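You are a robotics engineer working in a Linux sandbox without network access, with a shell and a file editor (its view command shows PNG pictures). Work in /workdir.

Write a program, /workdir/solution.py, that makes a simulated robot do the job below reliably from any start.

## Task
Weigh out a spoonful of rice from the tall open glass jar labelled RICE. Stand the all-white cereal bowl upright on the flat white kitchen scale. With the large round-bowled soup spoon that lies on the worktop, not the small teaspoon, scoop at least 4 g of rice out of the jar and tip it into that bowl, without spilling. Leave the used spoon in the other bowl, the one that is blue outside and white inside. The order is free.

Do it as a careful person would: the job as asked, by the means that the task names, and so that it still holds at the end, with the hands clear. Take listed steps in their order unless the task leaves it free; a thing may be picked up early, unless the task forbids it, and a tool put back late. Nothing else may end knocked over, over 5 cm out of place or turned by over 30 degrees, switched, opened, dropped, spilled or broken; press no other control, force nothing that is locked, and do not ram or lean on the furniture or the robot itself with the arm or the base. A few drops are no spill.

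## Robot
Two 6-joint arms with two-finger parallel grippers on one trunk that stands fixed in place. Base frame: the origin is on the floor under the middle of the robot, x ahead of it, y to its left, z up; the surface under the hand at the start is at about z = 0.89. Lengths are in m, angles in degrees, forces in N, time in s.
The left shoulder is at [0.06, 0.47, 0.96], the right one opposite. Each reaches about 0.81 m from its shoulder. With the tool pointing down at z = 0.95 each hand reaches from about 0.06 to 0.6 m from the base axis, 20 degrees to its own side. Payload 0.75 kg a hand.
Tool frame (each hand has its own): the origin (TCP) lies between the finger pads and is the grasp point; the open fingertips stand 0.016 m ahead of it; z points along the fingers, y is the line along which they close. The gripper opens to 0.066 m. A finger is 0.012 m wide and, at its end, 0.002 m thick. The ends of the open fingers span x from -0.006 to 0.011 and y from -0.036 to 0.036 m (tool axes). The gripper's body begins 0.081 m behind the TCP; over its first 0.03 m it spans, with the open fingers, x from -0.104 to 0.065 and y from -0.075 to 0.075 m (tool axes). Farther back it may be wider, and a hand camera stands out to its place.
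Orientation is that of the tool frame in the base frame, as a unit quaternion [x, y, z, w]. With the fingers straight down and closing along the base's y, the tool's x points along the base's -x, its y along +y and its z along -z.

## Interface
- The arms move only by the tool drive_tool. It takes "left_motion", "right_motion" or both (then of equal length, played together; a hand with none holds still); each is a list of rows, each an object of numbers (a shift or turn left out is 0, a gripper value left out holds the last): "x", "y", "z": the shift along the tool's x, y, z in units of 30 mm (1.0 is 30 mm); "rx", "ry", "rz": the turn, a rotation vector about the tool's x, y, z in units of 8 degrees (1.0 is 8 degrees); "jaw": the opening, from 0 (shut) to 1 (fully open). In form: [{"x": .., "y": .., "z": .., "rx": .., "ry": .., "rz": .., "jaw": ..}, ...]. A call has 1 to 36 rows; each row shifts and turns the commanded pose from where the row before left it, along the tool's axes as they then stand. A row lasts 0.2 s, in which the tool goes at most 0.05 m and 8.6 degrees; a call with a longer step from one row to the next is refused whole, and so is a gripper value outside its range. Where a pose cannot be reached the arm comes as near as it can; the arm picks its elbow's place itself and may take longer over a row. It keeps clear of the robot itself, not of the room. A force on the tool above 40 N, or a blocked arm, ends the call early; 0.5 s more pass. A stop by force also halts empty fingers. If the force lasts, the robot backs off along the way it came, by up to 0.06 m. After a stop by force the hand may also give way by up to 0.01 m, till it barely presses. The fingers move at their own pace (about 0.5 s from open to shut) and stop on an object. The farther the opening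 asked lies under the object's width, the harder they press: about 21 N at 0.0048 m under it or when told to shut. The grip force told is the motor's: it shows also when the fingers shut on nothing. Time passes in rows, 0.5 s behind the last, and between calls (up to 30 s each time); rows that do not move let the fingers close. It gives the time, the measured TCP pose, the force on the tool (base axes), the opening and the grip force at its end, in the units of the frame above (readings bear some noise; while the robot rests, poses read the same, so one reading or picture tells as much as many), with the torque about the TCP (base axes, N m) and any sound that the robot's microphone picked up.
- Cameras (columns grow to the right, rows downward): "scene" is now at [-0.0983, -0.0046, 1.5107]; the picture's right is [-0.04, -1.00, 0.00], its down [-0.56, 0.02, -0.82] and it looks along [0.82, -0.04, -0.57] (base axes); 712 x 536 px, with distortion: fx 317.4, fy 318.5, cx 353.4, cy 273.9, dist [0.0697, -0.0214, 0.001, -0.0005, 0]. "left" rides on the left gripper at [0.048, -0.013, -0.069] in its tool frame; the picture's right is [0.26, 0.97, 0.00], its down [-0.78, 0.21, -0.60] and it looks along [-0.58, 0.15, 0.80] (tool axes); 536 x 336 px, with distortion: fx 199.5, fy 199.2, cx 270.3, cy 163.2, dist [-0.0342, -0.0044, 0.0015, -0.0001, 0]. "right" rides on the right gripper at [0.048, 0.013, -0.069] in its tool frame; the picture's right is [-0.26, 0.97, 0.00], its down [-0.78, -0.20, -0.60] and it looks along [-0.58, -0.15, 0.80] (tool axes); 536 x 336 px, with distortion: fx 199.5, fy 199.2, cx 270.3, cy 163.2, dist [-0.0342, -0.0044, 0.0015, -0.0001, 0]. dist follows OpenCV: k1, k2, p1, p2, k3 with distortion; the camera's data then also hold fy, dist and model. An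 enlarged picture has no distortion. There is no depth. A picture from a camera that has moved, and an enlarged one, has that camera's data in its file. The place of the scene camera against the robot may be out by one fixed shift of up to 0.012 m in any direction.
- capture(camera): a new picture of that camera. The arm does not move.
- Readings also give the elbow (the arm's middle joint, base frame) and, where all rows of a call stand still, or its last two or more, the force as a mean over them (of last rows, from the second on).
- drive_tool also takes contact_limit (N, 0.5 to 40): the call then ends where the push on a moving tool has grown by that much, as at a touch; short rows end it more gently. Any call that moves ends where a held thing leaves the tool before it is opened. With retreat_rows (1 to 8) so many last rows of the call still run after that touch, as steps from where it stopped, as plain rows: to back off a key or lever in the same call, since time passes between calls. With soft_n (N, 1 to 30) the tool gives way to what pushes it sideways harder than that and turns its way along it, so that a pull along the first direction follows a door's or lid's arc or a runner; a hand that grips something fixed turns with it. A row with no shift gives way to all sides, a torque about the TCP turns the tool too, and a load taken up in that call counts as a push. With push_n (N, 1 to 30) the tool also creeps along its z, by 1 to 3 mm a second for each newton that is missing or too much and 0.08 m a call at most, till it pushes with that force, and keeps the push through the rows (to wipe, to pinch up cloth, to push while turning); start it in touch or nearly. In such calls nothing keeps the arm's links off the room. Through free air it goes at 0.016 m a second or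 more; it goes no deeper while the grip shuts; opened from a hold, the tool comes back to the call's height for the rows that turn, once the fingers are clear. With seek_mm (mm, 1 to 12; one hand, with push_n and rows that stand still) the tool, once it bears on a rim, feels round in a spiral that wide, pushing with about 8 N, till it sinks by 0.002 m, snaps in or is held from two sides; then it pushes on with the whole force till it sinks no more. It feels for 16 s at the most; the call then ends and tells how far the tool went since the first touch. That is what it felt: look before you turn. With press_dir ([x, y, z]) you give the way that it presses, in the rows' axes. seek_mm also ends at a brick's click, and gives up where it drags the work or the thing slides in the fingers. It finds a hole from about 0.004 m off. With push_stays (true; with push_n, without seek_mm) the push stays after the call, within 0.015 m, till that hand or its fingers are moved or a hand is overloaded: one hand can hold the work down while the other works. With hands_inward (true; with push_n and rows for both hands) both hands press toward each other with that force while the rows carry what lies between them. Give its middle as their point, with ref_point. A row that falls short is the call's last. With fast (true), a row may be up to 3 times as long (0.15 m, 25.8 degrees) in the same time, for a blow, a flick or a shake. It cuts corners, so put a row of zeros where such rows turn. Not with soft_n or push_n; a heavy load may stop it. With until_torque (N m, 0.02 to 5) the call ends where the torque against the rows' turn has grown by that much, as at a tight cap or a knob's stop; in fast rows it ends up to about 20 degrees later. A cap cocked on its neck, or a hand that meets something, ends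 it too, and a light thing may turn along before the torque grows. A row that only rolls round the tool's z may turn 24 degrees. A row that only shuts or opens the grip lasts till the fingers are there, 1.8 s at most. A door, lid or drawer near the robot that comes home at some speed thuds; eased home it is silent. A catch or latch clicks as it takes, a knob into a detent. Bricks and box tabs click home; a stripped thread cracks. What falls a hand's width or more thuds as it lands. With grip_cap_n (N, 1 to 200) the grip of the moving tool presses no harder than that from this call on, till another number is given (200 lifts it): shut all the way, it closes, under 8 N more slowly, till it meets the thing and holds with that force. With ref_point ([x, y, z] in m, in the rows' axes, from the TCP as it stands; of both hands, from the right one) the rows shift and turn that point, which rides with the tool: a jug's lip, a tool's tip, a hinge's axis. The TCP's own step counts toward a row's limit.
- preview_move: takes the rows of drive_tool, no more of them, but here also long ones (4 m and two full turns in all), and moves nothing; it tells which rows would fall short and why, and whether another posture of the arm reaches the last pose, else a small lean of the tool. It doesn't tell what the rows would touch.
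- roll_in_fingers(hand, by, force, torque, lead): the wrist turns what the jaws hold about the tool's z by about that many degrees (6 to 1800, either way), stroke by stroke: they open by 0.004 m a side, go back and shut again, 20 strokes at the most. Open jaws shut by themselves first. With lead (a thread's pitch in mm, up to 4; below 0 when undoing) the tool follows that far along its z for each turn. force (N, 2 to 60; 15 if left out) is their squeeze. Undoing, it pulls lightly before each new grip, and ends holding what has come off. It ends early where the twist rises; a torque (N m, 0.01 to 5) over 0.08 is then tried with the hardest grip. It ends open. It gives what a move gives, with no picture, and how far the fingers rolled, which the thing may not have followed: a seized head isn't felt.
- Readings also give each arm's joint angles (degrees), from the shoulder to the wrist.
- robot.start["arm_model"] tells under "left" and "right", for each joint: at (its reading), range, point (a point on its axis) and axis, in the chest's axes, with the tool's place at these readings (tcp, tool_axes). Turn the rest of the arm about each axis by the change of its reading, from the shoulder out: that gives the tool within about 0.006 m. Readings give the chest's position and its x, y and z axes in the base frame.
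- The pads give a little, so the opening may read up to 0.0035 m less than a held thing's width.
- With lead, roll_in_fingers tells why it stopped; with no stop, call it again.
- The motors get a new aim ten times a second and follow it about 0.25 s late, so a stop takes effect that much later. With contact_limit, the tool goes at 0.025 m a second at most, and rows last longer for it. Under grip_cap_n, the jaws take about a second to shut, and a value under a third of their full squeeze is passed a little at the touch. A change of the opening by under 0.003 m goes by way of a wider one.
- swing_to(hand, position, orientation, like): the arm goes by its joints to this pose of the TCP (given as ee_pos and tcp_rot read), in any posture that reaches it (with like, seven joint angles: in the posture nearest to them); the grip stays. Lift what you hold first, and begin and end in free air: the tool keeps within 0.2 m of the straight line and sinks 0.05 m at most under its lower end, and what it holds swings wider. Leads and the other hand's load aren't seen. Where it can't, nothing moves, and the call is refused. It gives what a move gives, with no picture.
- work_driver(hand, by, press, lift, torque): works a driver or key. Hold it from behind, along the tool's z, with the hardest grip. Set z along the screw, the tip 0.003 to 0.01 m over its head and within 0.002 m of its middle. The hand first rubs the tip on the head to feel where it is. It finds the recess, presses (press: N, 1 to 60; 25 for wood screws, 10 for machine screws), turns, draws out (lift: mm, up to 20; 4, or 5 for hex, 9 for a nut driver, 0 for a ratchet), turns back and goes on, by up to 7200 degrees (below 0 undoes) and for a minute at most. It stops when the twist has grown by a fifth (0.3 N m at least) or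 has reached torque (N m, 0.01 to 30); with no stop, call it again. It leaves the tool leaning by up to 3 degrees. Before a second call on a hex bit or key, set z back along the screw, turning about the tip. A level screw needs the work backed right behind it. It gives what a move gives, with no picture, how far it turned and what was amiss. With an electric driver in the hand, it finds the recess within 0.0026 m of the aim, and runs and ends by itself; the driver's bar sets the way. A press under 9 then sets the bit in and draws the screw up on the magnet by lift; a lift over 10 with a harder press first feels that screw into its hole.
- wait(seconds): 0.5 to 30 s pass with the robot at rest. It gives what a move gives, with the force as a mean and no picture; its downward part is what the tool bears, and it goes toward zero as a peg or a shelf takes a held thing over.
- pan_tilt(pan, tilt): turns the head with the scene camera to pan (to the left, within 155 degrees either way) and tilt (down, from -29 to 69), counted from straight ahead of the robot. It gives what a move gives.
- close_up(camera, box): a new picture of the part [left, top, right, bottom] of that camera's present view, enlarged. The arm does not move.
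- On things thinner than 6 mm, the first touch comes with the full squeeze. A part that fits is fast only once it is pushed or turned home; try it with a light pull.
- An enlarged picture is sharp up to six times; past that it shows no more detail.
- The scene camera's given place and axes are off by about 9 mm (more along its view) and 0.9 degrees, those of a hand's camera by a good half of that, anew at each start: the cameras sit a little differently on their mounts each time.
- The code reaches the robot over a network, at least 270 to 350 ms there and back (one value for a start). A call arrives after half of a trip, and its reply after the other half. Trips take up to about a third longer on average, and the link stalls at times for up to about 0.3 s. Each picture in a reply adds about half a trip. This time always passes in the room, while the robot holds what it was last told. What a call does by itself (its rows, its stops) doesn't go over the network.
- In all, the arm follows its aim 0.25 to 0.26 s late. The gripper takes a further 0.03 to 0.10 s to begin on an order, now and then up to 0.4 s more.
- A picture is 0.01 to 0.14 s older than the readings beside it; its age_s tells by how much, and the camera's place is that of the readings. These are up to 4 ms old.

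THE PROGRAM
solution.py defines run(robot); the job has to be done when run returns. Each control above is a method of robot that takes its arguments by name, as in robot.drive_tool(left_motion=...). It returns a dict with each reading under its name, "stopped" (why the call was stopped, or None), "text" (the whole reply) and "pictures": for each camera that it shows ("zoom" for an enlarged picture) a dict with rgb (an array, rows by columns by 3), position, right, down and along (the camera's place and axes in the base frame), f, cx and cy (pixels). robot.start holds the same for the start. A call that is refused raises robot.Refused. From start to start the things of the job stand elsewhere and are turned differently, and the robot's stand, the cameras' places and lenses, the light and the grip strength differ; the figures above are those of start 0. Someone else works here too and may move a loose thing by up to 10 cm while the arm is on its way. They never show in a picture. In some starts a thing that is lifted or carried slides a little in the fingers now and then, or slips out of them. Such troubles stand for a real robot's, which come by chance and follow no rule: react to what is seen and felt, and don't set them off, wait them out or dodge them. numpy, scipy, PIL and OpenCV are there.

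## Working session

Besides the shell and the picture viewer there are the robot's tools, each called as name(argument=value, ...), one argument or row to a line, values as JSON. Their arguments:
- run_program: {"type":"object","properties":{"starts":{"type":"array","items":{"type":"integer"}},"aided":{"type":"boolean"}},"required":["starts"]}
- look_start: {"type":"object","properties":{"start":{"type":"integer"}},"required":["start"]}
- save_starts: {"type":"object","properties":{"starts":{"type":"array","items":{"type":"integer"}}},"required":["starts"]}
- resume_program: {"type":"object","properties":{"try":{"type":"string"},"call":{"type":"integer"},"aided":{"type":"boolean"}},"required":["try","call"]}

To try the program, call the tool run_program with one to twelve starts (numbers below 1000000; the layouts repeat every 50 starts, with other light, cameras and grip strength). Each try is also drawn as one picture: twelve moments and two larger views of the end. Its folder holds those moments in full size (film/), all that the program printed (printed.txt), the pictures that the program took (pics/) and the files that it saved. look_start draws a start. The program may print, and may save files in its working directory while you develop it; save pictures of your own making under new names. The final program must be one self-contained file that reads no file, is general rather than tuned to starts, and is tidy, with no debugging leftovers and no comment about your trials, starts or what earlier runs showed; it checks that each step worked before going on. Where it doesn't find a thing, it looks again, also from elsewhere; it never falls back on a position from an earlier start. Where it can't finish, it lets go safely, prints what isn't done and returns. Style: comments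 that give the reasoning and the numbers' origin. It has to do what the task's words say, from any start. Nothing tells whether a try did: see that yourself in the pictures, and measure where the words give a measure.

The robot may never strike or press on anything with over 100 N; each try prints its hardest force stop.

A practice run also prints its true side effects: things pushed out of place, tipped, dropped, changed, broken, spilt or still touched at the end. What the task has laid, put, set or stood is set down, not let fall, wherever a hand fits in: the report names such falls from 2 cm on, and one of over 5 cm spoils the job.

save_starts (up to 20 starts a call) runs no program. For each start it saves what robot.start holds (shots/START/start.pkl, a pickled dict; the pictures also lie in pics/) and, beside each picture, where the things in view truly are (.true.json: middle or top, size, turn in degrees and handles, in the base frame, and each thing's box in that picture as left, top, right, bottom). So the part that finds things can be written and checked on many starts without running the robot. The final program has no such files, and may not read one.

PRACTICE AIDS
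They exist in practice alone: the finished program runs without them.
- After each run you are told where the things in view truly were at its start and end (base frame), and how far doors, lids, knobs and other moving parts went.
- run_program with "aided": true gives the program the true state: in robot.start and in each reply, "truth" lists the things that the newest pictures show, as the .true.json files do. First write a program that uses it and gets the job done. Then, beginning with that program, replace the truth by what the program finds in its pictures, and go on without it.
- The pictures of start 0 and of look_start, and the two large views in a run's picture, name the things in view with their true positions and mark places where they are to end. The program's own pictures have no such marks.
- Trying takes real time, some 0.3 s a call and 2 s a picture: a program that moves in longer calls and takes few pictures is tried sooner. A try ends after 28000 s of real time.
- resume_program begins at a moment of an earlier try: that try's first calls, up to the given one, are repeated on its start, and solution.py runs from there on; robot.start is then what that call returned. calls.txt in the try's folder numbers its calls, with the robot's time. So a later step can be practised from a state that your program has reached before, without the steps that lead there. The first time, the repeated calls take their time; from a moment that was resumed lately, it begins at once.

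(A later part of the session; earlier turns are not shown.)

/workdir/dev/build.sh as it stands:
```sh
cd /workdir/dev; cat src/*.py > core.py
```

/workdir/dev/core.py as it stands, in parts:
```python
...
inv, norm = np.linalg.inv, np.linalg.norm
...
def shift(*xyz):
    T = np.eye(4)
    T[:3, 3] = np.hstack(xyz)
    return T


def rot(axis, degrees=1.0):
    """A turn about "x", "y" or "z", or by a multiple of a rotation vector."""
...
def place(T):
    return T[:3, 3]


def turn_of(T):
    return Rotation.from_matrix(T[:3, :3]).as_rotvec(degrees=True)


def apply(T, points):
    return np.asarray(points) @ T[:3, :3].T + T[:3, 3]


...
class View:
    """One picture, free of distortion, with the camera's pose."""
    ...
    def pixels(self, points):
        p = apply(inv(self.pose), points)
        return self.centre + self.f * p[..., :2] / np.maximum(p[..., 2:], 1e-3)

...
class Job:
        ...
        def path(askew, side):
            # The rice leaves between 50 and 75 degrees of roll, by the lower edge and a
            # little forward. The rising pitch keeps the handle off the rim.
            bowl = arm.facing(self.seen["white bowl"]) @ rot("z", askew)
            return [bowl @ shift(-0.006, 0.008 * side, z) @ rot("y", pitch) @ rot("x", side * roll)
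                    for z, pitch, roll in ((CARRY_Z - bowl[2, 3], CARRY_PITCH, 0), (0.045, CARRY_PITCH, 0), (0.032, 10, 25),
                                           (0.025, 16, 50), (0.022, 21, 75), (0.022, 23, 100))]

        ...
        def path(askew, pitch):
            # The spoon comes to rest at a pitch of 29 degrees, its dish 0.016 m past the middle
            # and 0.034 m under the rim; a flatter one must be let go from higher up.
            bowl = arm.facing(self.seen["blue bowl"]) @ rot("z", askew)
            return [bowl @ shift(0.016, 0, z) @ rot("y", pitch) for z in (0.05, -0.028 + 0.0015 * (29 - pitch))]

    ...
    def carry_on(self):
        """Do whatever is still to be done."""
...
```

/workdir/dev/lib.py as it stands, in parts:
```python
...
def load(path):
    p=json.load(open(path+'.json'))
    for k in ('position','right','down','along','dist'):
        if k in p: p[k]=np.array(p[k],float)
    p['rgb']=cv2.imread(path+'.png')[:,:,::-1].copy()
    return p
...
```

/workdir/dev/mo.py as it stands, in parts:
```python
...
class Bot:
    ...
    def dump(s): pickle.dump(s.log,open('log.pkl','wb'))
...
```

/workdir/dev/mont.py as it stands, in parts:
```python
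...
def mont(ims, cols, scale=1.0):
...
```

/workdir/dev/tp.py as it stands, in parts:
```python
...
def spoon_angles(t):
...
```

```bash
cd /workdir/dev; cat src/f_job.py; cat mock.py
```

```text
# ------------------------------------------------------------------ the job

LEAST_GRAMS = 5  # two readings rounded to the gram that lie 5 apart are at least 4 g apart
CARRY_Z = JAR_TOP + 0.055  # the spoon may truly be 0.02 m lower than it is read
CARRY_PITCH = 8  # rice stays on the spoon far beyond this, and the wrist keeps off its straight posture

# The pinch on the white bowl's rim, leaning with its wall, in the frame of the rim facing away from the arm.
RIM_GRIP = shift(-0.061, 0, -0.008) @ rot("y", -18) @ rot("z", 90) @ DOWN
BOWL_POINTS = np.r_[ring(BOWL_RADIUS)[::6], ring(0.03, -BOWL_HEIGHT)[::12]]


def spoon_grip(lean, x=-0.099, turned=0):
    """The tool in the spoon's frame: fingertips on the worktop, leaning toward the dish."""
    return shift(x, 0, -DISH[2]) @ rot("y", -lean) @ rot("z", turned) @ DOWN @ shift(-0.008, 0, -0.016)


def scoop_path(steepest):
    """The dish's way down into the rice and out again, as (forward, down from the mouth, pitch).

    The handle's underside runs 10 degrees flatter than the dish and 0.0105 m over
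    its middle. That sets how deep the dish can be at each pitch with the handle
    still 4 mm off the near side of the mouth. The forward shifts keep the tip as
    far off the wall, which widens under the neck.
    """
    def deepest(forward, pitch):
        slope = np.radians(pitch - 10)
        return ((MOUTH_RADIUS + forward) * np.sin(slope) + 0.0105 - 0.004) / np.cos(slope)

    push = 0.017 + (57 - steepest) * 0.0002
    down = [(0, 0.003, steepest - 10), (0.004, 0.022, steepest - 4)]
    rest = [(s, deepest(s, p), p) for s, p in ((0.008, steepest - 3), (push, steepest), (0.019, (steepest + 38) / 2),
                                               (0.018, 38), (0.012, 33))]
    return down, rest + [(0.005, 0.014, 27), (0, -0.003, 20), (0, -0.03, CARRY_PITCH + 4)]


class Job:
    def __init__(self, robot):
        self.left, self.right, self.eyes = Arm(robot, "left"), Arm(robot, "right"), Eyes(robot)
        self.seen = self.eyes.seen
        self.hold = None  # the spoon in the left tool's frame, as last seen
        self.empty = None  # the scale's reading with the empty bowl
        self.grams, self.spoonfuls, self.spoon_laid = 0, 0, False

    # Looking round

    def park(self, arm):
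        """Beside the worktop's middle and high up, out of the scene camera's view."""
        arm.travel(shift(0.27, 0.6 * arm.outward, 1.2) @ rot("y", -20) @ DOWN, self.eyes.posts())

    def find(self, name):
        """Find a thing with the scene camera, else with the head turned, else with a free hand's camera."""
        for head in (None, (20, 38), (-20, 38), (0, 42)):
            if head:
                self.eyes.turn_head(*head)
            self.eyes.look("scene")
            if self.eyes.search(name, "scene"):
                return
            if name == "spoon":  # it can lie behind the jar, and turning the head doesn't change that
                break
        for arm in (self.left, self.right):
            if arm.load is not None:
                continue
            self.eyes.forget_calibration()
            for x, y in ((0.36, 0.48), (0.30, 0.30)):
                arm.travel(arm.camera_pose((x, y * arm.outward, 1.2), (0.46, 0.28 * arm.outward, TABLE)), self.eyes.posts())
                self.eyes.look(arm.side)
                found = self.eyes.search(name, arm.side)
                if found:
                    break
            self.park(arm)
            if found:
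                return
        raise Setback(f"the {name} isn't to be seen")

    def survey(self):
        self.park(self.right)
        if self.left.load is None:
            self.park(self.left)
        self.eyes.turn_head(0, 42)
        for name in ("scale", "jar", "blue bowl"):
            self.find(name)
        self.find_white_bowl()

    def find_white_bowl(self):
        """Tell whether it stands on the middle of the scale."""
        self.find("white bowl")
        bowl, eye = self.seen["white bowl"], self.eyes.wide["scene"].eye
        raised = shift((eye - place(bowl)) * SCALE_HEIGHT / (eye[2] - bowl[2, 3])) @ bowl
        if (np.abs(apply(inv(self.seen["scale"]), place(raised))[:2]) < 0.085).all():
            self.seen["white bowl"] = raised

    def bowl_is_on_scale(self):
        return apart(self.seen["white bowl"], self.seen["scale"]) < 0.03

    def steer(self, arm, shape, thing, least, spread):
        """A thing as the hand's own camera sees it; that is true to the fingers whatever the arm's error."""
        support, T = fit([self.eyes.look(arm.side)], shape, thing, spread, tries=40000)[0]
        if support < least:
            raise Setback(f"the {arm.side} hand doesn't see the thing where it was")
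        return T

    # The white bowl

    def stand_bowl_on_scale(self):
        arm, eyes = self.right, self.eyes
        eyes.forget_calibration()
        bowl = arm.facing(self.seen["white bowl"])
        arm.set_jaw(1.0)
        arm.travel(bowl @ RIM_GRIP @ shift(0, 0, -0.09), eyes.posts())
        bowl = self.steer(arm, bowl_shape, bowl, 0.35, (0.04, 0.04, 0.03, 7, 7, 0))
        arm.reach(bowl @ RIM_GRIP @ shift(0, 0, -0.04), jaw=0.7)
        bowl = self.steer(arm, bowl_shape, bowl, 0.35, (0.015, 0.015, 0.015, 4, 4, 0))
        arm.reach(bowl @ RIM_GRIP)
        arm.grip(apply(inv(RIM_GRIP), BOWL_POINTS))
        # What the hand found out about its own error holds roughly at the scale too.
        error = place(bowl) - place(self.seen["white bowl"])
        hold = inv(arm.pose) @ bowl
        arm.reach(shift(0, 0, 0.08) @ bowl, hold, within=0.015)
        del self.seen["white bowl"]

        def over_pan(height):
            return arm.facing(shift(place(self.seen["scale"]) + error + (0, 0, BOWL_HEIGHT + height)))

        arm.reach(over_pan(0.05), hold, within=0.01, speed=0.1)
        eyes.look("scene")
        eyes.search("scale", "scene")
        hold = inv(arm.pose) @ self.steer(arm, bowl_shape, arm.pose @ hold, 0.3, (0.02, 0.02, 0.03, 15, 25, 0))
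        arm.reach(over_pan(0.05), hold, within=0.01)
        arm.reach(over_pan(0.012), hold, speed=0.04)
        arm.press_down(2, 0.05)
        arm.release(0.5)
        arm.glide([arm.pose @ shift(0, 0, -0.07)])
        self.seen["white bowl"] = shift(0, 0, BOWL_HEIGHT) @ self.seen["scale"]
        self.park(arm)
        self.find_white_bowl()
        if not self.bowl_is_on_scale():
            raise Setback("the white bowl doesn't stand on the middle of the scale")

    def post_second_eye(self):
        """Hold the right hand's camera to the right of the scale, looking across the scene camera's view."""
        pan = place(self.seen["scale"])
        self.right.set_jaw(1.0)
        self.right.travel(self.right.camera_pose(pan + (0.01, -0.3, 0.36), pan + (0.01, 0, 0.03)), self.eyes.posts())
        self.eyes.calibrate()

    # Taking the spoon

    def steepest_scoop(self, hold):
        """The steepest dive into the jar that the left arm reaches, with the spoon held so."""
        for steepest in range(57, 38, -2):
            if self.left.follows([self.in_jar(*p) @ inv(hold) for p in sum(scoop_path(steepest), [])]):
                return steepest
        return 0

    def can_grip(self, spoon, grip, posts):
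        poses = between([shift(0, 0, 0.06) @ spoon @ grip, spoon @ grip], 0.02, 10)
        return self.left.follows(poses) and self.left.clearance(poses, posts) > 0.015

    def take_spoon(self):
        # The hand leans toward the dish so that it stands upright at the dive. Past
        # 52 degrees its camera would meet the worktop; a far jar needs all of that.
        grip = spoon_grip(46)
        if self.steepest_scoop(inv(grip)) < 50:
            grip = spoon_grip(52)
        self.find("spoon")
        posts = np.r_[self.eyes.posts(), self.eyes.clutter()]
        if not self.can_grip(self.seen["spoon"], grip, posts):
            self.turn_spoon(grip, posts)
            self.park(self.left)
            self.find("spoon")
        self.pinch_spoon(grip, posts)
        self.left.glide([shift(0, 0, 0.06) @ self.left.pose], speed=0.04)

    def pinch_spoon(self, grip, posts):
        arm, spoon = self.left, self.seen["spoon"]
        arm.set_jaw(1.0)
        arm.travel(shift(0, 0, 0.06) @ spoon @ grip, posts)
        spoon = self.steer(arm, spoon_shape, spoon, 0.35, (0.035, 0.035, 0.025, 7, 7, 10))
        arm.reach(shift(0, 0, 0.025) @ spoon @ grip)
        spoon = self.steer(arm, spoon_shape, spoon, 0.35, (0.015, 0.015, 0.012, 4, 4, 5))
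        arm.reach(shift(0, 0, 0.008) @ spoon @ grip, speed=0.03, jaw=0.55)
        arm.press_down(4, 0.04)
        arm.grip(apply(inv(grip), SPOON_POINTS))
        self.hold = inv(grip)

    def turn_spoon(self, final_grip, posts):
        """Lay the spoon, held from above, where the leaning hand can take it."""
        arm, spoon = self.left, self.seen["spoon"]
        grips = [spoon_grip(lean, -0.075, turned) for lean in (0, 20, -20) for turned in (0, 180)]
        grips = [grip for grip in grips if self.can_grip(spoon, grip, posts)]
        pivot = shift(-0.075, 0, 0)
        start, ways = spoon @ pivot, []
        for move, askew in product(lattice(*[np.linspace(-0.12, 0.12, 9)] * 2, (0,)), (-60, -40, -25, 25)):
            end = arm.facing(shift(place(start) + move)) @ rot("z", askew)
            turn = wrap(bearing(end[:2, 0]) - bearing(start[:2, 0]))
            ways += [(norm(move) + 0.0004 * abs(t), move, t) for t in (turn, turn - 360 * np.sign(turn))]
        for _, move, turn in sorted(ways, key=lambda way: way[0]):
            way = [shift(k * move) @ start @ rot("z", k * turn) @ inv(pivot) for k in np.linspace(0, 1, 13)]
            swept, laid = np.vstack([apply(T, SPOON_POINTS) for T in way]), apply(way[-1], SPOON_POINTS)
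            room = min(0.025, distance_to(apply(spoon, SPOON_POINTS), posts).min() - 0.002)
            if (laid[:, 0].min() < self.front_edge() + 0.03 or distance_to(swept, posts).min() < room
                    or distance_to(laid, posts).min() < 0.04
                    or not all(self.can_grip(shift(d) @ way[-1], final_grip, posts)
                               for d in lattice((-0.015, 0.015), (-0.015, 0.015), (0,)))):
                continue
            for grip in grips:
                tools = [shift(0, 0, 0.025) @ T @ grip for T in way]
                if arm.follows(tools) and arm.clearance(tools, posts) > 0.015:
                    self.pinch_spoon(grip, posts)
                    error = shift(place(arm.pose) - place(spoon @ grip))
                    arm.glide([error @ T for T in tools], turn=35)
                    arm.press_down(4, 0.06)
                    arm.release(0.6)
                    arm.glide([shift(0, 0, 0.05) @ arm.pose])
                    return
        raise Setback("there is no room to take the spoon")

    # Using the spoon

    def in_jar(self, forward, down, pitch):
        return self.left.facing(self.seen["jar"]) @ shift(forward, 0, MOUTH_OVER_RING - down) @ rot("y", pitch)

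    def over_jar(self):
        return self.in_jar(0, JAR_TOP - CARRY_Z, CARRY_PITCH)

    def see_hold(self, name, doubt):
        """Look where the spoon truly is, within doubt (m) of where it should be; tell whether it was seen."""
        tool = self.left.pose
        T = self.eyes.spoon_at(name, tool @ self.hold, (doubt, doubt, doubt, 900 * doubt, 400 * doubt, 400 * doubt))
        if T is not None:
            self.hold = inv(tool) @ T
        return T is not None

    def must_see_hold(self, name):
        for nudge in (0, 0.02):
            if nudge:
                self.left.glide([shift(0, 0, nudge) @ self.left.pose])
            if self.see_hold(name, 0.035):
                return
        raise Setback("the spoon in the hand isn't to be seen")

    def scoop(self):
        arm = self.left
        self.must_see_hold("jar")
        level_hold, level_pitch = self.hold, CARRY_PITCH
        arm.reach(self.in_jar(-0.003, -0.032, 35), self.hold)
        if not self.see_hold("jar", 0.02):
            self.must_see_hold("jar")
        steepest = self.steepest_scoop(self.hold)
        if not steepest:
            raise Setback("the jar is too far off to scoop")
        down, rest = scoop_path(steepest)
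        arm.reach(self.in_jar(-0.003, -0.028, 35), self.hold, speed=0.03)
        arm.glide([self.in_jar(*p) for p in down], self.hold, speed=0.03, turn=15)
        self.see_hold("jar", 0.01)
        # The arm's error changes with its posture: go from that of the steep spoon back to that of the level one.
        steep_pitch, tools = down[-1][2], []
        for p in rest:
            share = np.clip((steep_pitch - p[2]) / (steep_pitch - level_pitch), 0, 1)
            tools.append(self.in_jar(*p) @ inv(blend(self.hold, level_hold, share)))
        arm.glide(tools, speed=0.025, turn=12)
        self.hold = level_hold
        arm.glide([self.over_jar()], self.hold, speed=0.04)

    def best_path(self, path_of, options, posts, load=None):
        """Of the spoon's paths that the arm can follow, the first with ample room, else the roomiest."""
        best = (0.005, None)
        for option in options:
            tools = [T @ inv(self.hold) for T in between(path_of(*option), 0.03, 15)]
            if self.left.follows(tools):
                best = max(best, (self.left.clearance(tools, posts), option), key=lambda b: b[0])
                if best[0] > 0.035:
                    break
        if best[1] is None:
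            raise Setback("the left hand has no room at the bowl")
        return best[1]

    def pour(self):
        arm = self.left

        def path(askew, side):
            # The rice leaves between 50 and 75 degrees of roll, by the lower edge and a
            # little forward. The rising pitch keeps the handle off the rim.
            bowl = arm.facing(self.seen["white bowl"]) @ rot("z", askew)
            return [bowl @ shift(-0.006, 0.008 * side, z) @ rot("y", pitch) @ rot("x", side * roll)
                    for z, pitch, roll in ((CARRY_Z - bowl[2, 3], CARRY_PITCH, 0), (0.045, CARRY_PITCH, 0), (0.032, 10, 25),
                                           (0.025, 16, 50), (0.022, 21, 75), (0.022, 23, 100))]

        option = self.best_path(path, [(a, side) for side in (1, -1) for a in (10, 0, 20, 30, -10, 40, -20, 50, -30)],
                                self.eyes.posts())
        jar_hold = self.hold
        arm.glide(path(*option)[:1], self.hold)
        self.must_see_hold("white bowl")
        poses = path(*option)
        arm.glide(poses, self.hold, speed=0.04, turn=18)
        self.spoonfuls += 1
        arm.glide([poses[-1]] * 4 + poses[::-1], self.hold, turn=35)
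        self.hold = jar_hold
        arm.glide([self.over_jar()], self.hold, speed=0.1)

    def weigh(self):
        for _ in range(3):
            grams = self.eyes.read_scale()
            if grams is not None:
                return grams
        return None

    def lay_spoon_in_blue_bowl(self):
        arm = self.left

        def path(askew, pitch):
            # The spoon comes to rest at a pitch of 29 degrees, its dish 0.016 m past the middle
            # and 0.034 m under the rim; a flatter one must be let go from higher up.
            bowl = arm.facing(self.seen["blue bowl"]) @ rot("z", askew)
            return [bowl @ shift(0.016, 0, z) @ rot("y", pitch) for z in (0.05, -0.028 + 0.0015 * (29 - pitch))]

        option = self.best_path(path, [(a, p) for p in (29, 25, 21) for a in (0, 10, -10, 20, -20, 30, 40, 50)],
                                self.eyes.posts(but=["blue bowl"]))
        arm.travel(path(*option)[0] @ inv(self.hold), self.eyes.posts())
        self.must_see_hold("blue bowl")
        above, inside = path(*option)
        arm.glide([above, inside], self.hold, speed=0.04)
        arm.reach(inside, self.hold)
        arm.release(0.4)
        arm.glide([shift(0, 0, 0.02) @ arm.pose @ shift(0, 0, -0.05)])
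        self.park(arm)
        self.spoon_laid = True

    # The whole

    def enough_rice(self):
        return self.grams >= LEAST_GRAMS

    def carry_on(self):
        """Do whatever is still to be done."""
        self.survey()
        if not self.bowl_is_on_scale():
            self.stand_bowl_on_scale()
        if self.empty is None:
            self.empty = self.weigh()
        self.post_second_eye()
        if self.left.load is None:
            self.take_spoon()
        self.left.travel(self.over_jar() @ inv(self.hold), self.eyes.posts())
        while not self.enough_rice() and self.spoonfuls < 4:
            if not self.eyes.calibrated:
                self.post_second_eye()
            self.scoop()
            self.pour()
            now = self.weigh()
            self.grams = now - self.empty if None not in (now, self.empty) else 3 * self.spoonfuls
        self.lay_spoon_in_blue_bowl()
        self.park(self.right)

    def back_off(self):
        for arm in (self.left, self.right):
            if arm.pose[2, 3] < 1.08:
                if arm.load is None:
                    arm.set_jaw(0.6)
                arm.glide([shift(0, 0, 0.05) @ arm.pose])


def run(robot):
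    job = Job(robot)
    for _ in range(6):
        try:
            job.carry_on()
            return
        except Setback as setback:
            print("Setback:", setback)
            job.back_off()
"""kinematic mock: checks planning logic for all layouts"""
import sys,pickle,json,time,traceback
import core
from core import *
from feas import layout
np.set_printoptions(precision=4,suppress=True,linewidth=200)
class Robot:
    class Refused(Exception): pass
    def __init__(s,n,jit=None):
        s.start=pickle.load(open(f'/workdir/shots/{n}/start.pkl','rb')); L=layout(n)
        s.T={'white bowl':shift(L['W'][:2],.951),'blue bowl':shift(L['B'][:2],.951),'jar':shift(L['jar'][:2],1.0325),'scale':shift(L['pan']),'spoon':shift(L['sp'][:2],.9035)@rot('z',L['yaw'])@shift(.064,0,0)}
        if jit is not None: jit(s.T)
        s.mug=(L['pan'][0]+.232,L['pan'][1]+.64)
        s.arm={h:Arm(s,h) for h in('left','right')}; s.held={}; s.gap=dict(left=.066,right=.066); s.t=0; s.calls=0; s.pinches=0; s.minc=1; s.maxroll=0
    def reply(s):
        r={'stopped':None}; s.calls+=1
        for h,a in s.arm.items():
            r[h+'_ee_pos']=place(a.pose);r[h+'_tcp_rot']=Rotation.from_matrix(a.pose[:3,:3]).as_quat();r[h+'_finger_gap']=s.gap[h];r[h+'_joint angles']=np.insert(a.joints*a.signs,2,0)
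        return r
    def setp(s,h,T,q):
        a=s.arm[h]; a.pose=T;a.joints=q
        if h in s.held: s.T[s.held[h][0]]=T@s.held[h][1]
        s.minc=min(s.minc,a.clearance([T],[(*s.T['jar'][:2,3],.045,1.048),(*s.mug,.04,.985)]) if apart(T@shift(0,0,0),s.T['jar'])>.125 else 1)
    def swing_to(s,hand,position,orientation,like):
        a=s.arm[hand]; q=np.delete(like,2)*a.signs
        for p in np.linspace(a.joints,q,10): s.setp(hand,a.tool_at(p),p)
        s.t+=2.5; return s.reply()
    def pan_tilt(s,**k): return s.reply()
    def drive_tool(s,push_n=None,press_dir=None,**k):
        (key,rows),=k.items(); h=key[:-7]; a=s.arm[h]; assert 1<=len(rows)<=36
        for r in rows:
            d=np.array([r[c] for c in 'xyz'])*.03; w=np.array([r[c] for c in('rx','ry','rz')])*8
            assert norm(d)<=.05 and norm(w)<=8.6,(d,w)
            T=a.pose@shift(d)@rot(w); q=a.solve(T,a.joints[3],0); assert q is not None
            s.maxroll=max(s.maxroll,abs(q[3]-a.joints[3])); s.setp(h,T,q)
            if 'jaw' in r:
                n='spoon' if h=='left' else 'white bowl'
                if r['jaw']==0: s.gap[h]=.008; s.pinches+=(h not in s.held); s.held.setdefault(h,(n,inv(T)@s.T[n]))
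                else: s.gap[h]=.066*r['jaw']; s.held.pop(h,None)
        if push_n:
            dz=apply(a.pose,(.008,0,.016))[2]-.89 if h=='left' else s.T['white bowl'][2,3]-.969
            T=shift(0,0,-min(dz,.02))@a.pose; s.setp(h,T,a.solve(T,a.joints[3],0))
        s.t+=.2*len(rows)+1; return s.reply()
class MEyes(Eyes):
    def look(s,c):
        class V: eye=np.array([-.1,0,1.5])
        s.wide[c]=V; return V
    def search(s,name,camera,height=None):
        T=s.robot.T[name]; eye=np.array([-.1,0,1.5]); ray=place(T)-eye; z=TABLE+KINDS[name].height
        s.seen[name]=shift(eye+ray*(z-eye[2])/ray[2])@rot('z',bearing(T[:2,0])); return True
    def clutter(s): return np.array([(*s.robot.mug,.05,.99)])
    def calibrate(s): s.calibrated=True
    def spoon_at(s,name,guess,spread,*a): return s.robot.T['spoon']
    def read_scale(s,*a): s.n=getattr(s,'n',-1)+1; return 254+6*s.n
core.Eyes=MEyes
Job.steer=lambda s,arm,shape,thing,*a,**k: thing
def one(n,jit=None):
    r=Robot(n,jit); j=Job(r); t=time.time(); info=[]
    bp=j.best_path; j.best_path=lambda *a,**k:(info.append(bp(*a,**k)),info[-1])[1]
    ss=j.steepest_scoop; j.steepest_scoop=lambda *a:(info.append(ss(*a)),info[-1])[1]
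    try: j.carry_on(); res='ok'
    except Setback as e: res='FAIL '+str(e)+' '+str([f.name for f in traceback.extract_tb(e.__traceback__)][2:])
    print(n,res,'pinches',r.pinches-1,info,'t',int(r.t),'calls',r.calls,'minc',round(r.minc,3),'roll/row',int(r.maxroll),'cpu',round(time.time()-t,1),flush=True)
if __name__=='__main__':
    for n in (map(int,sys.argv[1:]) if sys.argv[1:] else range(50)): one(n)
```

```bash
cd /workdir/dev; sed -i 's/self.front_edge() + 0.03 or/self.eyes.front_edge() + 0.03 or/' src/f_job.py; sh build.sh; (python3 mock.py $(seq 0 24) > /tmp/m1.txt 2>&1 &) ; python3 mock.py $(seq 25 49) > /tmp/m2.txt 2>&1; sleep 20; cat /tmp/m1.txt /tmp/m2.txt
```

```text
0 FAIL a pose is out of the left arm's reach ['lay_spoon_in_blue_bowl', 'travel'] pinches 2 [41, 45, (10, 1), (-10, 29)] t 136 calls 53 minc 0.089 roll/row 5 cpu 0.9
1 ok pinches 1 [55, 55, (20, 1), (0, 29)] t 123 calls 48 minc 0.061 roll/row 4 cpu 0.9
2 ok pinches 1 [57, 57, (40, 1), (0, 29)] t 125 calls 48 minc 0.06 roll/row 6 cpu 1.0
3 ok pinches 1 [57, 57, (20, 1), (0, 29)] t 126 calls 48 minc 0.037 roll/row 4 cpu 1.2
4 ok pinches 1 [57, 57, (30, 1), (0, 29)] t 126 calls 48 minc 0.048 roll/row 4 cpu 0.8
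5 FAIL a move is out of the left arm's reach ['take_spoon', 'glide'] pinches 1 [57] t 56 calls 26 minc 0.07 roll/row 26 cpu 0.2
6 ok pinches 1 [57, 57, (20, 1), (0, 29)] t 125 calls 48 minc 0.041 roll/row 4 cpu 0.9
7 ok pinches 1 [57, 57, (20, 1), (0, 29)] t 124 calls 47 minc 0.058 roll/row 4 cpu 1.1
8 ok pinches 1 [57, 57, (30, 1), (0, 29)] t 124 calls 48 minc 0.067 roll/row 5 cpu 1.0
9 ok pinches 1 [57, 57, (10, 1), (-20, 29)] t 125 calls 48 minc 0.044 roll/row 7 cpu 0.7
10 ok pinches 2 [57, 57, (30, 1), (-10, 29)] t 158 calls 61 minc 0.049 roll/row 5 cpu 1.1
11 ok pinches 1 [57, 57, (30, 1), (-10, 29)] t 124 calls 48 minc 0.047 roll/row 5 cpu 1.1
12 ok pinches 2 [57, 57, (30, 1), (0, 29)] t 162 calls 62 minc 0.038 roll/row 5 cpu 1.3
13 ok pinches 1 [57, 57, (10, 1), (-10, 29)] t 122 calls 47 minc 0.041 roll/row 7 cpu 0.8
14 ok pinches 1 [57, 57, (30, 1), (0, 29)] t 124 calls 48 minc 0.052 roll/row 9 cpu 1.1
15 ok pinches 1 [49, 53, (30, 1), (0, 29)] t 124 calls 48 minc 0.05 roll/row 7 cpu 1.2
16 ok pinches 2 [57, 57, (20, 1), (0, 29)] t 161 calls 62 minc 0.033 roll/row 4 cpu 1.7
17 ok pinches 1 [57, 57, (30, 1), (0, 29)] t 122 calls 47 minc 0.041 roll/row 74 cpu 0.8
18 ok pinches 1 [57, 57, (10, 1), (0, 29)] t 126 calls 48 minc 0.046 roll/row 7 cpu 1.4
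19 ok pinches 1 [57, 57, (20, 1), (0, 29)] t 124 calls 48 minc 0.044 roll/row 4 cpu 0.7
20 ok pinches 1 [57, 57, (20, 1), (-10, 29)] t 123 calls 47 minc 0.043 roll/row 4 cpu 0.9
21 ok pinches 2 [57, 57, (30, 1), (0, 29)] t 157 calls 61 minc 0.04 roll/row 4 cpu 1.0
22 ok pinches 1 [57, 57, (30, 1), (0, 29)] t 124 calls 48 minc 0.043 roll/row 5 cpu 1.1
23 ok pinches 1 [55, 55, (10, 1), (-20, 25)] t 126 calls 48 minc 0.052 roll/row 6 cpu 0.6
24 ok pinches 2 [57, 57, (30, 1), (-20, 29)] t 160 calls 62 minc 0.039 roll/row 4 cpu 1.0
25 ok pinches 1 [57, 57, (30, 1), (0, 29)] t 125 calls 48 minc 0.053 roll/row 5 cpu 1.0
26 ok pinches 1 [57, 57, (20, 1), (-10, 29)] t 123 calls 48 minc 0.043 roll/row 4 cpu 0.9
27 ok pinches 1 [57, 57, (30, 1), (0, 29)] t 125 calls 48 minc 0.059 roll/row 12 cpu 1.0
28 ok pinches 2 [57, 57, (20, 1), (0, 29)] t 157 calls 61 minc 0.043 roll/row 4 cpu 1.1
29 ok pinches 1 [57, 57, (10, 1), (0, 29)] t 122 calls 47 minc 0.041 roll/row 7 cpu 0.8
30 ok pinches 1 [57, 57, (10, 1), (-20, 29)] t 124 calls 48 minc 0.036 roll/row 7 cpu 1.2
31 ok pinches 1 [57, 57, (20, 1), (10, 29)] t 126 calls 48 minc 0.037 roll/row 4 cpu 1.0
32 ok pinches 1 [57, 57, (30, 1), (0, 29)] t 121 calls 47 minc 0.049 roll/row 5 cpu 0.8
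33 ok pinches 1 [57, 57, (30, 1), (0, 29)] t 122 calls 47 minc 0.055 roll/row 5 cpu 0.8
34 ok pinches 1 [57, 57, (20, 1), (-10, 29)] t 125 calls 48 minc 0.04 roll/row 4 cpu 1.4
35 ok pinches 1 [57, 57, (20, 1), (0, 29)] t 124 calls 48 minc 0.036 roll/row 4 cpu 1.3
36 ok pinches 1 [57, 57, (30, 1), (0, 29)] t 123 calls 48 minc 0.054 roll/row 5 cpu 1.2
37 ok pinches 2 [57, 57, (30, 1), (0, 29)] t 161 calls 62 minc 0.037 roll/row 5 cpu 1.3
38 ok pinches 1 [55, 55, (30, 1), (-10, 29)] t 122 calls 47 minc 0.037 roll/row 4 cpu 0.8
39 ok pinches 2 [57, 57, (20, 1), (0, 29)] t 158 calls 61 minc 0.031 roll/row 4 cpu 1.2
40 ok pinches 1 [57, 57, (30, 1), (0, 29)] t 125 calls 48 minc 0.052 roll/row 4 cpu 1.1
41 ok pinches 2 [57, 57, (20, 1), (0, 29)] t 162 calls 62 minc 0.037 roll/row 4 cpu 1.5
42 ok pinches 2 [57, 57, (30, 1), (0, 29)] t 162 calls 62 minc 0.026 roll/row 5 cpu 1.0
43 ok pinches 1 [57, 57, (30, 1), (0, 29)] t 124 calls 48 minc 0.045 roll/row 4 cpu 1.2
44 ok pinches 1 [57, 57, (30, 1), (-10, 29)] t 125 calls 48 minc 0.037 roll/row 4 cpu 0.9
45 ok pinches 2 [57, 57, (-30, -1), (0, 29)] t 162 calls 62 minc 0.065 roll/row 4 cpu 1.3
46 ok pinches 1 [57, 57, (20, 1), (0, 29)] t 121 calls 47 minc 0.052 roll/row 4 cpu 0.7
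47 ok pinches 1 [57, 57, (40, 1), (0, 29)] t 125 calls 48 minc 0.041 roll/row 6 cpu 1.2
48 ok pinches 2 [57, 57, (40, 1), (-20, 29)] t 163 calls 62 minc 0.026 roll/row 6 cpu 1.7
49 ok pinches 1 [57, 57, (30, 1), (0, 29)] t 123 calls 48 minc 0.069 roll/row 5 cpu 0.8
```

```bash
cd /workdir/dev; cat t3.py; cat tp.py; cat lib.py; cat pics.py; grep -n "def draw" -A14 vis.py; cat ../solution.py | head -30; df -h /workdir | tail -1
```

```text
from vis import *
from lib import load,save
from mont import mont
from tp import spoon_angles
import time,pickle,glob,json
np.set_printoptions(precision=4,suppress=True,linewidth=200)
def pics(run):
    d=glob.glob(f'/workdir/runs/{run:03d}_*')[0]
    log=[l for l in pickle.load(open(d+'/log.pkl','rb')) if l['name'] in('capture','close_up')]
    fs=[f[:-4] for f in sorted(glob.glob(d+'/pics/*.png')) if '/000_' not in f]
    return list(zip(fs[len(fs)-len(log):],log))
def true_pose(truth):
    t=[t for t in truth if t['name']=='soup spoon']
    if not t: return None
    t=t[0]; p,r=spoon_angles(t)
    return shift(t['centre'])@rot('z',t['yaw'])@rot('y',p)@rot('x',r if r>20 else 0)@shift(.065,0,.007)
if __name__=='__main__':
    want={12:[47,51,52,56,57,61,62],14:[71,73],15:[124,127,130,131,141,142],8:[58]}
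    data=[];ims=[]
    for run,ns in want.items():
        for f,l in pics(run):
            if int(f.split('/')[-1][:3]) in ns:
                v=View(load(f)); T=true_pose(l['r']['truth']); t=time.time()
                if T is None: continue
                sp=.02 if l['kw']['camera']=='scene' else .045
                res=fit([v],lambda e:spoon_shape(e,-.09),T,[sp]*3+[12,8,8],tries=30000)
                print(f[-22:],[round(r[0],2) for r in res],(inv(T)@res[0][1])[:3,3],round(time.time()-t,2))
                data.append((f,res[0][1]))
                im=draw(v,spoon_shape,res[0][1],k=1); u,w=v.pixels(apply(res[0][1],[-.04,0,0])).astype(int)
                im=cv2.getRectSubPix(im,(400,300),(float(u),float(w))); ims.append(im)
    pickle.dump(data,open('/workdir/out/sp.pkl','wb'))
    save('a',mont(ims,4,1.2))
import numpy as np
def spoon_angles(t):
    c=np.array(t['centre']); h=np.array(t['handles'][0]); d=c-h
    ph=np.degrees(np.arctan2(-d[2],np.hypot(d[0],d[1])))
    ext=t['foot_top_z'][1]-t['foot_top_z'][0]
    P,R=np.meshgrid(np.radians(np.arange(-40,90,.25)),np.radians(np.arange(0,90,.25)))
    ct=np.cos(P)*np.cos(R)
    e=((.177*abs(np.sin(P))+.045*np.sin(R)*np.cos(P)+.018*ct-ext)/.0005)**2+((np.degrees(np.arccos(ct))-t['tilt'])/.3)**2+((np.degrees(P)-ph)/1.0)**2
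    i=np.unravel_index(e.argmin(),e.shape); return round(np.degrees(P[i]),1),round(np.degrees(R[i]),1)
import cv2, json, numpy as np
from mont import mont
np.set_printoptions(precision=4,suppress=True,linewidth=200)
def load(path):
    p=json.load(open(path+'.json'))
    for k in ('position','right','down','along','dist'):
        if k in p: p[k]=np.array(p[k],float)
    p['rgb']=cv2.imread(path+'.png')[:,:,::-1].copy()
    return p
def proj(p,X):
    d=np.atleast_2d(X)-p['position']
    x,y=(d@p['right'])/(d@p['along']),(d@p['down'])/(d@p['along'])
    if 'dist' in p:
        k1,k2,p1,p2,k3=p['dist']; r2=x*x+y*y; g=1+k1*r2+k2*r2**2+k3*r2**3
        x,y=x*g+2*p1*x*y+p2*(r2+2*x*x), y*g+p1*(r2+2*y*y)+2*p2*x*y
    return np.c_[p['cx']+p['f']*x,p['cy']+p.get('fy',p['f'])*y]
def ray(p,uv):
    uv=np.atleast_2d(np.array(uv,float))
    K=np.array([[p['f'],0,p['cx']],[0,p.get('fy',p['f']),p['cy']],[0,0,1]])
    n=cv2.undistortPoints(uv.reshape(-1,1,2),K,p.get('dist',np.zeros(5))).reshape(-1,2)
    return n[:,:1]*p['right']+n[:,1:]*p['down']+p['along']
def onz(p,uv,z):
    d=ray(p,uv); return p['position']+d*((z-p['position'][2])/d[:,2:])
def rect(p,z,c,half,res):
    n=int(2*half/res); g=(np.arange(n)-n/2+.5)*res
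    X,Y=np.meshgrid(c[0]-g,c[1]-g,indexing='ij')
    uv=proj(p,np.c_[X.ravel(),Y.ravel(),np.full(X.size,z)]).reshape(n,n,2).astype(np.float32)
    return cv2.remap(p['rgb'],uv[...,0],uv[...,1],cv2.INTER_CUBIC)
def save(name,rgb): cv2.imwrite('/workdir/out/'+name+'.png',np.ascontiguousarray(rgb[:,:,::-1]))
def grid(im,step=50):
    im=im.copy()
    for x in range(0,im.shape[1],step):
        cv2.line(im,(x,0),(x,8),(255,255,0),1); cv2.putText(im,str(x),(x,18),0,.33,(255,255,0),1)
    for y in range(0,im.shape[0],step):
        cv2.line(im,(0,y),(8,y),(255,255,0),1); cv2.putText(im,str(y),(8,y+4),0,.33,(255,255,0),1)
    return im
import sys,glob; sys.path.insert(0,'/workdir/dev')
from mont import *
run=glob.glob(f'/workdir/runs/{int(sys.argv[1]):03d}_*')[0]
fs=[f for f in sorted(glob.glob(run+'/pics/*.png')) if '/000_' not in f]
sel=eval('fs['+sys.argv[2]+']') if ':' in sys.argv[2] else [f for f in fs if int(f.split('/')[-1].split('_')[0]) in eval(sys.argv[2])]
cols=int(sys.argv[3]) if len(sys.argv)>3 else 3
W=int(sys.argv[4]) if len(sys.argv)>4 else 480
ims=[]
for f in sel:
    im=cv2.imread(f); k=W/im.shape[1]; im=cv2.resize(im,None,fx=k,fy=k,interpolation=cv2.INTER_AREA if k<1 else cv2.INTER_CUBIC)
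    cv2.putText(im,f.split('/')[-1][:-4],(4,14),0,.5,(0,255,255),1); ims.append(im)
cv2.imwrite('/workdir/out/a.png',mont(ims,cols)); print(len(fs),[f.split('/')[-1][:-4] for f in sel])
208:def draw(view, shape, T, colour=(255, 255, 0), im=None, k=1):
209-    im = cv2.resize(view.rgb, None, fx=k, fy=k, interpolation=cv2.INTER_CUBIC) if im is None else im
210-    for u, v in (view.pixels(apply(T, shape(apply(inv(T), view.pose[:3, 3]))[:, :3])) + .5) * k - .5:
211-        if abs(u) < 1e4 and abs(v) < 1e4: cv2.circle(im, (int(u * 16), int(v * 16)), 14, colour, -1, cv2.LINE_AA, 4)
212-    return im
import sys; sys.path.insert(0,'/workdir/dev')
from mo import *
from tp import *
def run(robot):
    b=Bot(robot)
    try: go(b)
    finally: b.dump()
def azi(v): return np.degrees(np.arctan2(v[1],v[0]))
def true_pose(b,roll=None):
    t=b.truth('soup spoon'); p,r=spoon_angles(t)
    R=rot('z',t['yaw'])@rot('y',p)@rot('x',-r if roll is None else roll)
    return pose(t['centre'],R)@pose([0.065,0,0.007])
def go(b):
    st=pickle.load(open('/workdir/runs/014_start4/state.pkl','rb')); b.aim=st['aim']; jar=st['jar']; pan=st['pan']; H=st['H']
    b.last=b.call('wait',seconds=0.5)
    az=azi(jar-[.06,.47,0]); J=pose(jar,rot('z',az))
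    P=lambda s,z,p: J@pose([s,0,z],rot('y',p))
    b.swing('right',look_pose('right',[0.40,-0.45,1.17],[0.45,0.1,0.98]))
    b.cap('scene'); b.cap('right')
    def rep(tag,half=0.1):
        T=true_pose(b,0); t=b.truth('soup spoon')
        b.zoom('scene',T[:3,3],half); b.zoom('right',T[:3,3],half)
        print(tag,T[:3,3],t['yaw'],spoon_angles(t),'model',(b.at('left')@H)[:3,3],b.last['left_joint angles'],b.last['left_finger_gap'])
    b.path('left',[P(0,0.025,-15)],H); rep('back'); b.cap('left')
    b.path('left',[P(0,0.03,-5)],H)
    W=[t for t in b.r['truth'] if t['name']=='cereal bowl' and t['centre'][2]>0.93][0]['centre']; print(W,pan)
    Q=lambda z,p,r: pose([W[0],W[1],z],rot('z',-40)@rot('y',p)@rot('x',r))
    b.path('left',[Q(1.08,-5,0)],H,v=0.06); b.goto('left',Q(1.04,-5,0)@inv(H),ref=H,n=1,v=0.05,w=15); rep('over')
    H=inv(b.at('left'))@true_pose(b,0)
    b.path('left',[Q(1.0,0,0),Q(.99,8,25)],H); rep('25')
/dev/vda        252G  1.7G   80G   3% /
```

```bash
cd /workdir; ls runs; ls runs/015*; cat shots/4/pics/000_scene.true.json | head -120
```

```text
004_start1
005_start1
006_start1
007_start1
008_start4
009_start4
010_start4
011_start4
012_start4
013_start4
014_start4
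015_start4
calls.txt
film
film.png
log.pkl
pics
printed.txt
solution.py
{"time_s": 0.0, "things": [{"name": "cereal bowl", "centre": [0.529, -0.287, 0.921], "size": [0.13, 0.128, 0.062], "yaw": 93.0, "tilt": 0, "foot_top_z": [0.89, 0.952], "box": [453, 270, 506, 310]}, {"name": "kitchen scale pan", "top": [0.428, -0.02, 0.908], "size": [0.146, 0.14], "yaw": -90.0}, {"name": "soup spoon", "centre": [0.48, 0.35, 0.899], "size": [0.177, 0.045, 0.018], "yaw": -90.0, "tilt": 0, "foot_top_z": [0.89, 0.908], "handles": [[0.48, 0.375, 0.899]], "box": [209, 302, 270, 313]}, {"name": "rice jar", "centre": [0.346, 0.192, 0.969], "size": [0.09, 0.09, 0.158], "yaw": 175.0, "tilt": 0, "foot_top_z": [0.89, 1.048], "box": [257, 293, 307, 368]}, {"name": "cereal bowl", "centre": [0.603, 0.221, 0.921], "size": [0.13, 0.128, 0.062], "yaw": 86.0, "tilt": 0, "foot_top_z": [0.89, 0.952], "box": [272, 253, 316, 288]}, {"name": "kitchen scale tare button", "centre": [0.324, -0.075, 0.909], "handles": [[0.324, -0.075, 0.911]], "moves": "slides", "axis": [0.0, 0.0, -1.0], "now": -0.0, "shut_open": [0.0, 0.002], "box": [399, 354, 407, 362]}, {"name": "kitchen scale", "centre": [0.41, -0.02, 0.899], "size": [0.17, 0.22, 0.018], "yaw": -90.0, "tilt": 0, "foot_top_z": [0.89, 0.908], "box": [341, 298, 416, 370]}]}
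```

```bash
cd /workdir/dev; cat > spy.py <<'EOF'
"""dev wrapper: logs calls, fits and errors against the truth"""
import sys,os,pickle,time,traceback
import numpy as np, cv2
import core
from core import *
from tp import spoon_angles
np.set_printoptions(precision=1,suppress=True,linewidth=220)
def true_poses(truth):
    out={'bowl':[],'jar':[],'scale':[],'spoon':[]}
    for t in truth:
        n=t['name']
        if n=='cereal bowl': out['bowl'].append(shift(t['centre'])@shift(0,0,.030))
        if n=='rice jar': out['jar'].append(shift(t['centre'])@shift(0,0,.0635))
        if n=='kitchen scale pan': out['scale'].append(shift(t['top'])@rot('z',t['yaw']+90))
        if n=='soup spoon':
            p,r=spoon_angles(t)
            out['spoon']+=[shift(t['centre'])@rot('z',t['yaw'])@rot('y',p)@rot('x',s*r)@shift(.064,0,.0045) for s in (1,-1)]
    return out
GROUP=dict(bowl_shape='bowl',ring_shape='jar',jar_shape='jar',scale_shape='scale',display_shape='scale',spoon_shape='spoon',held_spoon_shape='spoon')
class Spy:
    def __init__(s,robot):
        s.r=robot; s.start=robot.start; s.Refused=robot.Refused; s.log=[]; s.truth=robot.start.get('truth',[]); s.n=0; s.t=0; s.last=robot.start
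    def __getattr__(s,name):
        def f(**kw):
            s.n+=1
            try: r=getattr(s.r,name)(**kw)
            except s.Refused as e:
                print(f'  [{s.n}] {name} REFUSED {e}'); raise
            if 'truth' in r: s.truth=r['truth']
            s.t=r.get('t',s.t)
            for cam,p in (r.get('pictures') or {}).items(): p['cam']=kw.get('camera'); p['call']=s.n; p['truth']=r.get('truth')
            if 'left_ee_pos' in r: s.last=r
            who=[f.name for f in traceback.extract_stack() if f.filename.endswith('core.py')]
            s.log.append(dict(n=s.n,name=name,kw=kw,who=who,r={k:v for k,v in r.items() if k!='pictures'}))
            if name in('drive_tool','swing_to'):
                h=kw.get('hand') or ('left' if 'left_motion' in kw else 'right')
                print(f"  [{s.n}] t={s.t:.0f} {'/'.join(who[2:])} {h} {np.array(r[h+'_ee_pos'])*1000} q{np.round(np.delete(r[h+'_joint angles'],2))} F{np.array(r[h+'_ft_force'])} gap {r[h+'_finger_gap']*1000:.1f}",r['stopped'] or '', [l for l in r['text'].split('\n') if 'sound' in l.lower() or 'heard' in l.lower()] or '')
            return r
        return f
def install(spy):
    os.makedirs('fits',exist_ok=True); real=core.fit; count=[0]
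    def fit(views,shape,guess,spread,**kw):
        t=time.process_time(); res=real(views,shape,guess,spread,**kw); count[0]+=1
        who=[f.name for f in traceback.extract_stack() if f.filename.endswith('core.py')]
        name=shape.__name__; T=res[0][1]
        truth=sum([v.picture.get('truth') or [] for v in views],[])
        c=true_poses(truth).get(GROUP.get(name),[])
        G=min(c,key=lambda G:norm(place(G)-place(T))+1e-4*norm(turn_of(inv(G)@T))) if c else None
        err='' if G is None else f'err {(place(T)-place(G))*1000} rot {turn_of(inv(G)@T) if GROUP[name] in("spoon","scale") else np.degrees(T[:2,2])}'
        print(f"F{count[0]} {'/'.join(who[2:])} {name} {[v.picture.get('cam') for v in views]} sup {' '.join('%.2f'%r[0] for r in res[:4])} at {place(T)*1000} moved {(place(T)-place(guess))*1000} {err} {time.process_time()-t:.1f}s",flush=True)
        pics=[]
        for v in views:
            p=dict(v.picture); f=f"fits/p{p['call']:03d}.png"
            if not os.path.exists(f): cv2.imwrite(f,np.ascontiguousarray(p['rgb'][:,:,::-1]))
            p['rgb']=f; p['pose']=v.pose; pics.append(p)
        pickle.dump(dict(pics=pics,shape=name,guess=guess,spread=spread,kw=kw,res=res,true=G,who=who),open(f'fits/{count[0]:03d}.pkl','wb'))
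        return res
    core.fit=fit
def run(robot,body=None):
    spy=Spy(robot); install(spy)
    try: (body or core.run)(spy)
    finally: pickle.dump(spy.log,open('log.pkl','wb'))
EOF
cat > fv.py <<'EOF'
"""python3 fv.py RUN fitnos [cols] [width]: draws logged fits"""
import sys,glob,pickle,core
from core import *
from mont import mont
def rundir(run): return glob.glob(f'/workdir/runs/{int(run):03d}_*')[0]
def loadfit(run,n):
    d=rundir(run); F=pickle.load(open(f'{d}/fits/{n:03d}.pkl','rb')); F['views']=[]
    for p in F['pics']:
        p=dict(p); p['rgb']=cv2.imread(d+'/'+p['rgb'])[:,:,::-1]
        v=View(p,np.eye(4)); v.pose=p['pose']; v.eye=place(v.pose); F['views'].append(v)
    F['shape']=getattr(core,F['shape']); return F
def draw(view,shape,Ts,W=480,crop=True,colours=((255,255,0),(255,0,0),(0,255,0),(0,255,255)),text=''):
    uv=[view.pixels(apply(T,shape(apply(inv(T),view.eye))[:,:3])) for T in Ts]
    h,w=view.rgb.shape[:2]; lo,size=np.zeros(2),np.array([w,w*.75])
    if crop:
        a=np.clip(uv[0],0,(w,h)); s=max(np.ptp(a[:,0]),np.ptp(a[:,1])/.75,60)*1.35; size=np.array([s,s*.75]); lo=(a.min(0)+a.max(0))/2-size/2
    k=W/size[0]; im=cv2.warpAffine(view.rgb,np.array([[k,0,-lo[0]*k],[0,k,-lo[1]*k]]),(W,int(W*.75)),flags=cv2.INTER_CUBIC)
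    for pts,c in zip(uv,colours):
        for u,v in (pts-lo)*k:
            if abs(u)<1e4 and abs(v)<1e4: cv2.circle(im,(int(u*16),int(v*16)),16,c,-1,cv2.LINE_AA,4)
    cv2.putText(im,text,(4,14),0,.5,(0,255,255),1); return im
def show(ims,cols=4,name='a'): cv2.imwrite(f'/workdir/out/{name}.png',np.ascontiguousarray(mont(ims,cols)[:,:,::-1]))
if __name__=='__main__':
    ims=[]
    for n in eval(sys.argv[2]):
        F=loadfit(sys.argv[1],n)
        for v in F['views']: ims.append(draw(v,F['shape'],[F['res'][0][1]],int(sys.argv[4]) if len(sys.argv)>4 else 400,crop=len(sys.argv)<6,text=f"F{n} {F['res'][0][0]:.2f}"))
    show(ims,int(sys.argv[3]) if len(sys.argv)>3 else 4)
EOF
cat > ../solution.py <<'EOF'
import sys; sys.path.insert(0,'/workdir/dev')
import spy, core
def body(robot):
    job=core.Job(robot)
    job.carry_on()
def run(robot): spy.run(robot,body)
EOF
cat mont.py
```

```text
import cv2, numpy as np, sys
def mont(ims, cols, scale=1.0):
    ims=[cv2.resize(i,None,fx=scale,fy=scale,interpolation=cv2.INTER_AREA if scale<1 else cv2.INTER_CUBIC) for i in ims]
    h=max(i.shape[0] for i in ims); w=max(i.shape[1] for i in ims)
    rows=(len(ims)+cols-1)//cols
    out=np.zeros((rows*h,cols*w,3),np.uint8)
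    for k,i in enumerate(ims):
        r,c=divmod(k,cols); out[r*h:r*h+i.shape[0],c*w:c*w+i.shape[1]]=i
    return out
```

run_program(
  starts=[4],
  aided=true,
)

```text
start 4: the program crashed; ended at 39 s after 20 calls; force stops 0; side effects: none; picture: runs/016_start4/film.png
truly, at the start (base frame, m): cereal bowl middle [0.529, -0.287, 0.921], turned 93.0 degrees; kitchen scale pan top [0.428, -0.02, 0.908], turned -90.0 degrees; soup spoon middle [0.48, 0.35, 0.899], turned -90.0 degrees; rice jar middle [0.346, 0.192, 0.969], turned 175.0 degrees; cereal bowl middle [0.603, 0.221, 0.921], turned 86.0 degrees; kitchen scale tare button middle [0.324, -0.075, 0.909], slid to -0.0 (shut 0.0, open 0.002); kitchen scale middle [0.41, -0.02, 0.899], turned -90.0 degrees
truly, at the end (base frame, m): cereal bowl middle [0.484, -0.297, 0.932], turned 93.0 degrees; kitchen scale pan top [0.428, -0.02, 0.908], turned -90.0 degrees; soup spoon middle [0.48, 0.35, 0.899], turned -90.0 degrees; rice jar middle [0.346, 0.192, 0.969], turned 175.0 degrees; cereal bowl middle [0.603, 0.221, 0.921], turned 86.0 degrees; kitchen scale tare button middle [0.324, -0.075, 0.909], slid to -0.0 (shut 0.0, open 0.002); kitchen scale middle [0.41, -0.02, 0.899], turned -90.0 degrees; lid middle [0.78, -0.35, 0.897], turned -90.0 degrees; rubber glove middle [0.79, -0.399, 1.285]; rubber glove middle [0.812, -0.386, 1.285]; wooden spatula middle [0.795, -0.145, 1.285], turned -38.0 degrees; cotton glove middle [0.785, -0.284, 1.342]
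truly, parts that move: kitchen scale tare button slides from 0 (shut) to 2 (open) mm: -0 at the start, -0 to -0 on the way, -0 at the end
101. -38.] F[ 4.3 -2.5  2.4] gap 66.2  
  [13] t=26 travel/swing right [ 449.5 -340.6 1028. ] q[ 18.  -1. 100.   0.  64. -90.] F[ 2.8 -0.3  7. ] gap 66.2  
F9 steer bowl_shape ['right'] sup 0.70 0.70 0.67 0.49 at [ 524.1 -280.3  945.8] moved [-10.   30.8  -5.2] err [-4.9  6.7 -5.2] rot [-0.2  0.1] 0.9s
  [15] t=30 reach/glide/drive right [ 454.2 -303.8  975.5] q[ 24.   4. 104.  -2.  55. -84.] F[ 2.8 -0.6  7.2] gap 46.1  
F10 steer bowl_shape ['right'] sup 0.68 0.68 at [ 524.8 -282.1  946.6] moved [ 0.7 -1.9  0.8] err [-4.2  4.9 -4.4] rot [-1.2  1.2] 0.7s
  [17] t=33 reach/glide/drive right [ 468.  -301.2  937.9] q[ 24.   8. 105.  -4.  48. -83.] F[2.6 1.6 6.6] gap 46.1  
  [18] t=35 grip/set_jaw/drive right [ 467.8 -302.1  936.4] q[ 24.   9. 106.  -5.  48. -83.] F[ 1.5 -0.6  6.5] gap 10.2  
  [19] t=37 reach/glide/drive right [ 466.1 -302.1  994.2] q[ 24.   6.  96.  -4.  62. -84.] F[ -1.5   0.  -10.1] gap 22.5  
  [20] t=39 reach/glide/drive right [ 467.8 -301.  1018.5] q[ 24.   4.  95.  -4.  62. -84.] F[ 1.5  1.4 -7.4] gap 0.0  
Traceback (most recent call last):
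  File "solution.py", line 6, in run
    def run(robot): spy.run(robot,body)
                    ~~~~~~~^^^^^^^^^^^^
  File "/workdir/dev/spy.py", line 61, in run
    try: (body or core.run)(spy)
         ~~~~~~~~~~~~~~~~~~^^^^^
  File "solution.py", line 5, in body
    job.carry_on()
    ~~~~~~~~~~~~^^
  File "/workdir/dev/core.py", line 1057, in carry_on
    self.stand_bowl_on_scale()
    ~~~~~~~~~~~~~~~~~~~~~~~~^^
  File "/workdir/dev/core.py", line 837, in stand_bowl_on_scale
    arm.reach(shift(0, 0, 0.08) @ bowl, hold, within=0.015)
    ~~~~~~~~~^^^^^^^^^^^^^^^^^^^^^^^^^^^^^^^^^^^^^^^^^^^^^^
  File "/workdir/dev/core.py", line 526, in reach
    self.glide([goal], hold, speed=0.04)
    ~~~~~~~~~~^^^^^^^^^^^^^^^^^^^^^^^^^^
  File "/workdir/dev/core.py", line 519, in glide
    self.drive(aims, jaw)
    ~~~~~~~~~~^^^^^^^^^^^
  File "/workdir/dev/core.py", line 504, in drive
    self.check(self.robot.drive_tool(**{self.side + "_motion": rows}, **options))
    ~~~~~~~~~~^^^^^^^^^^^^^^^^^^^^^^^^^^^^^^^^^^^^^^^^^^^^^^^^^^^^^^^^^^^^^^^^^^^
  File "/workdir/dev/core.py", line 453, in check
    raise Setback(f"the {self.side} hand lost its hold")
core.Setback: the right hand lost its hold
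```

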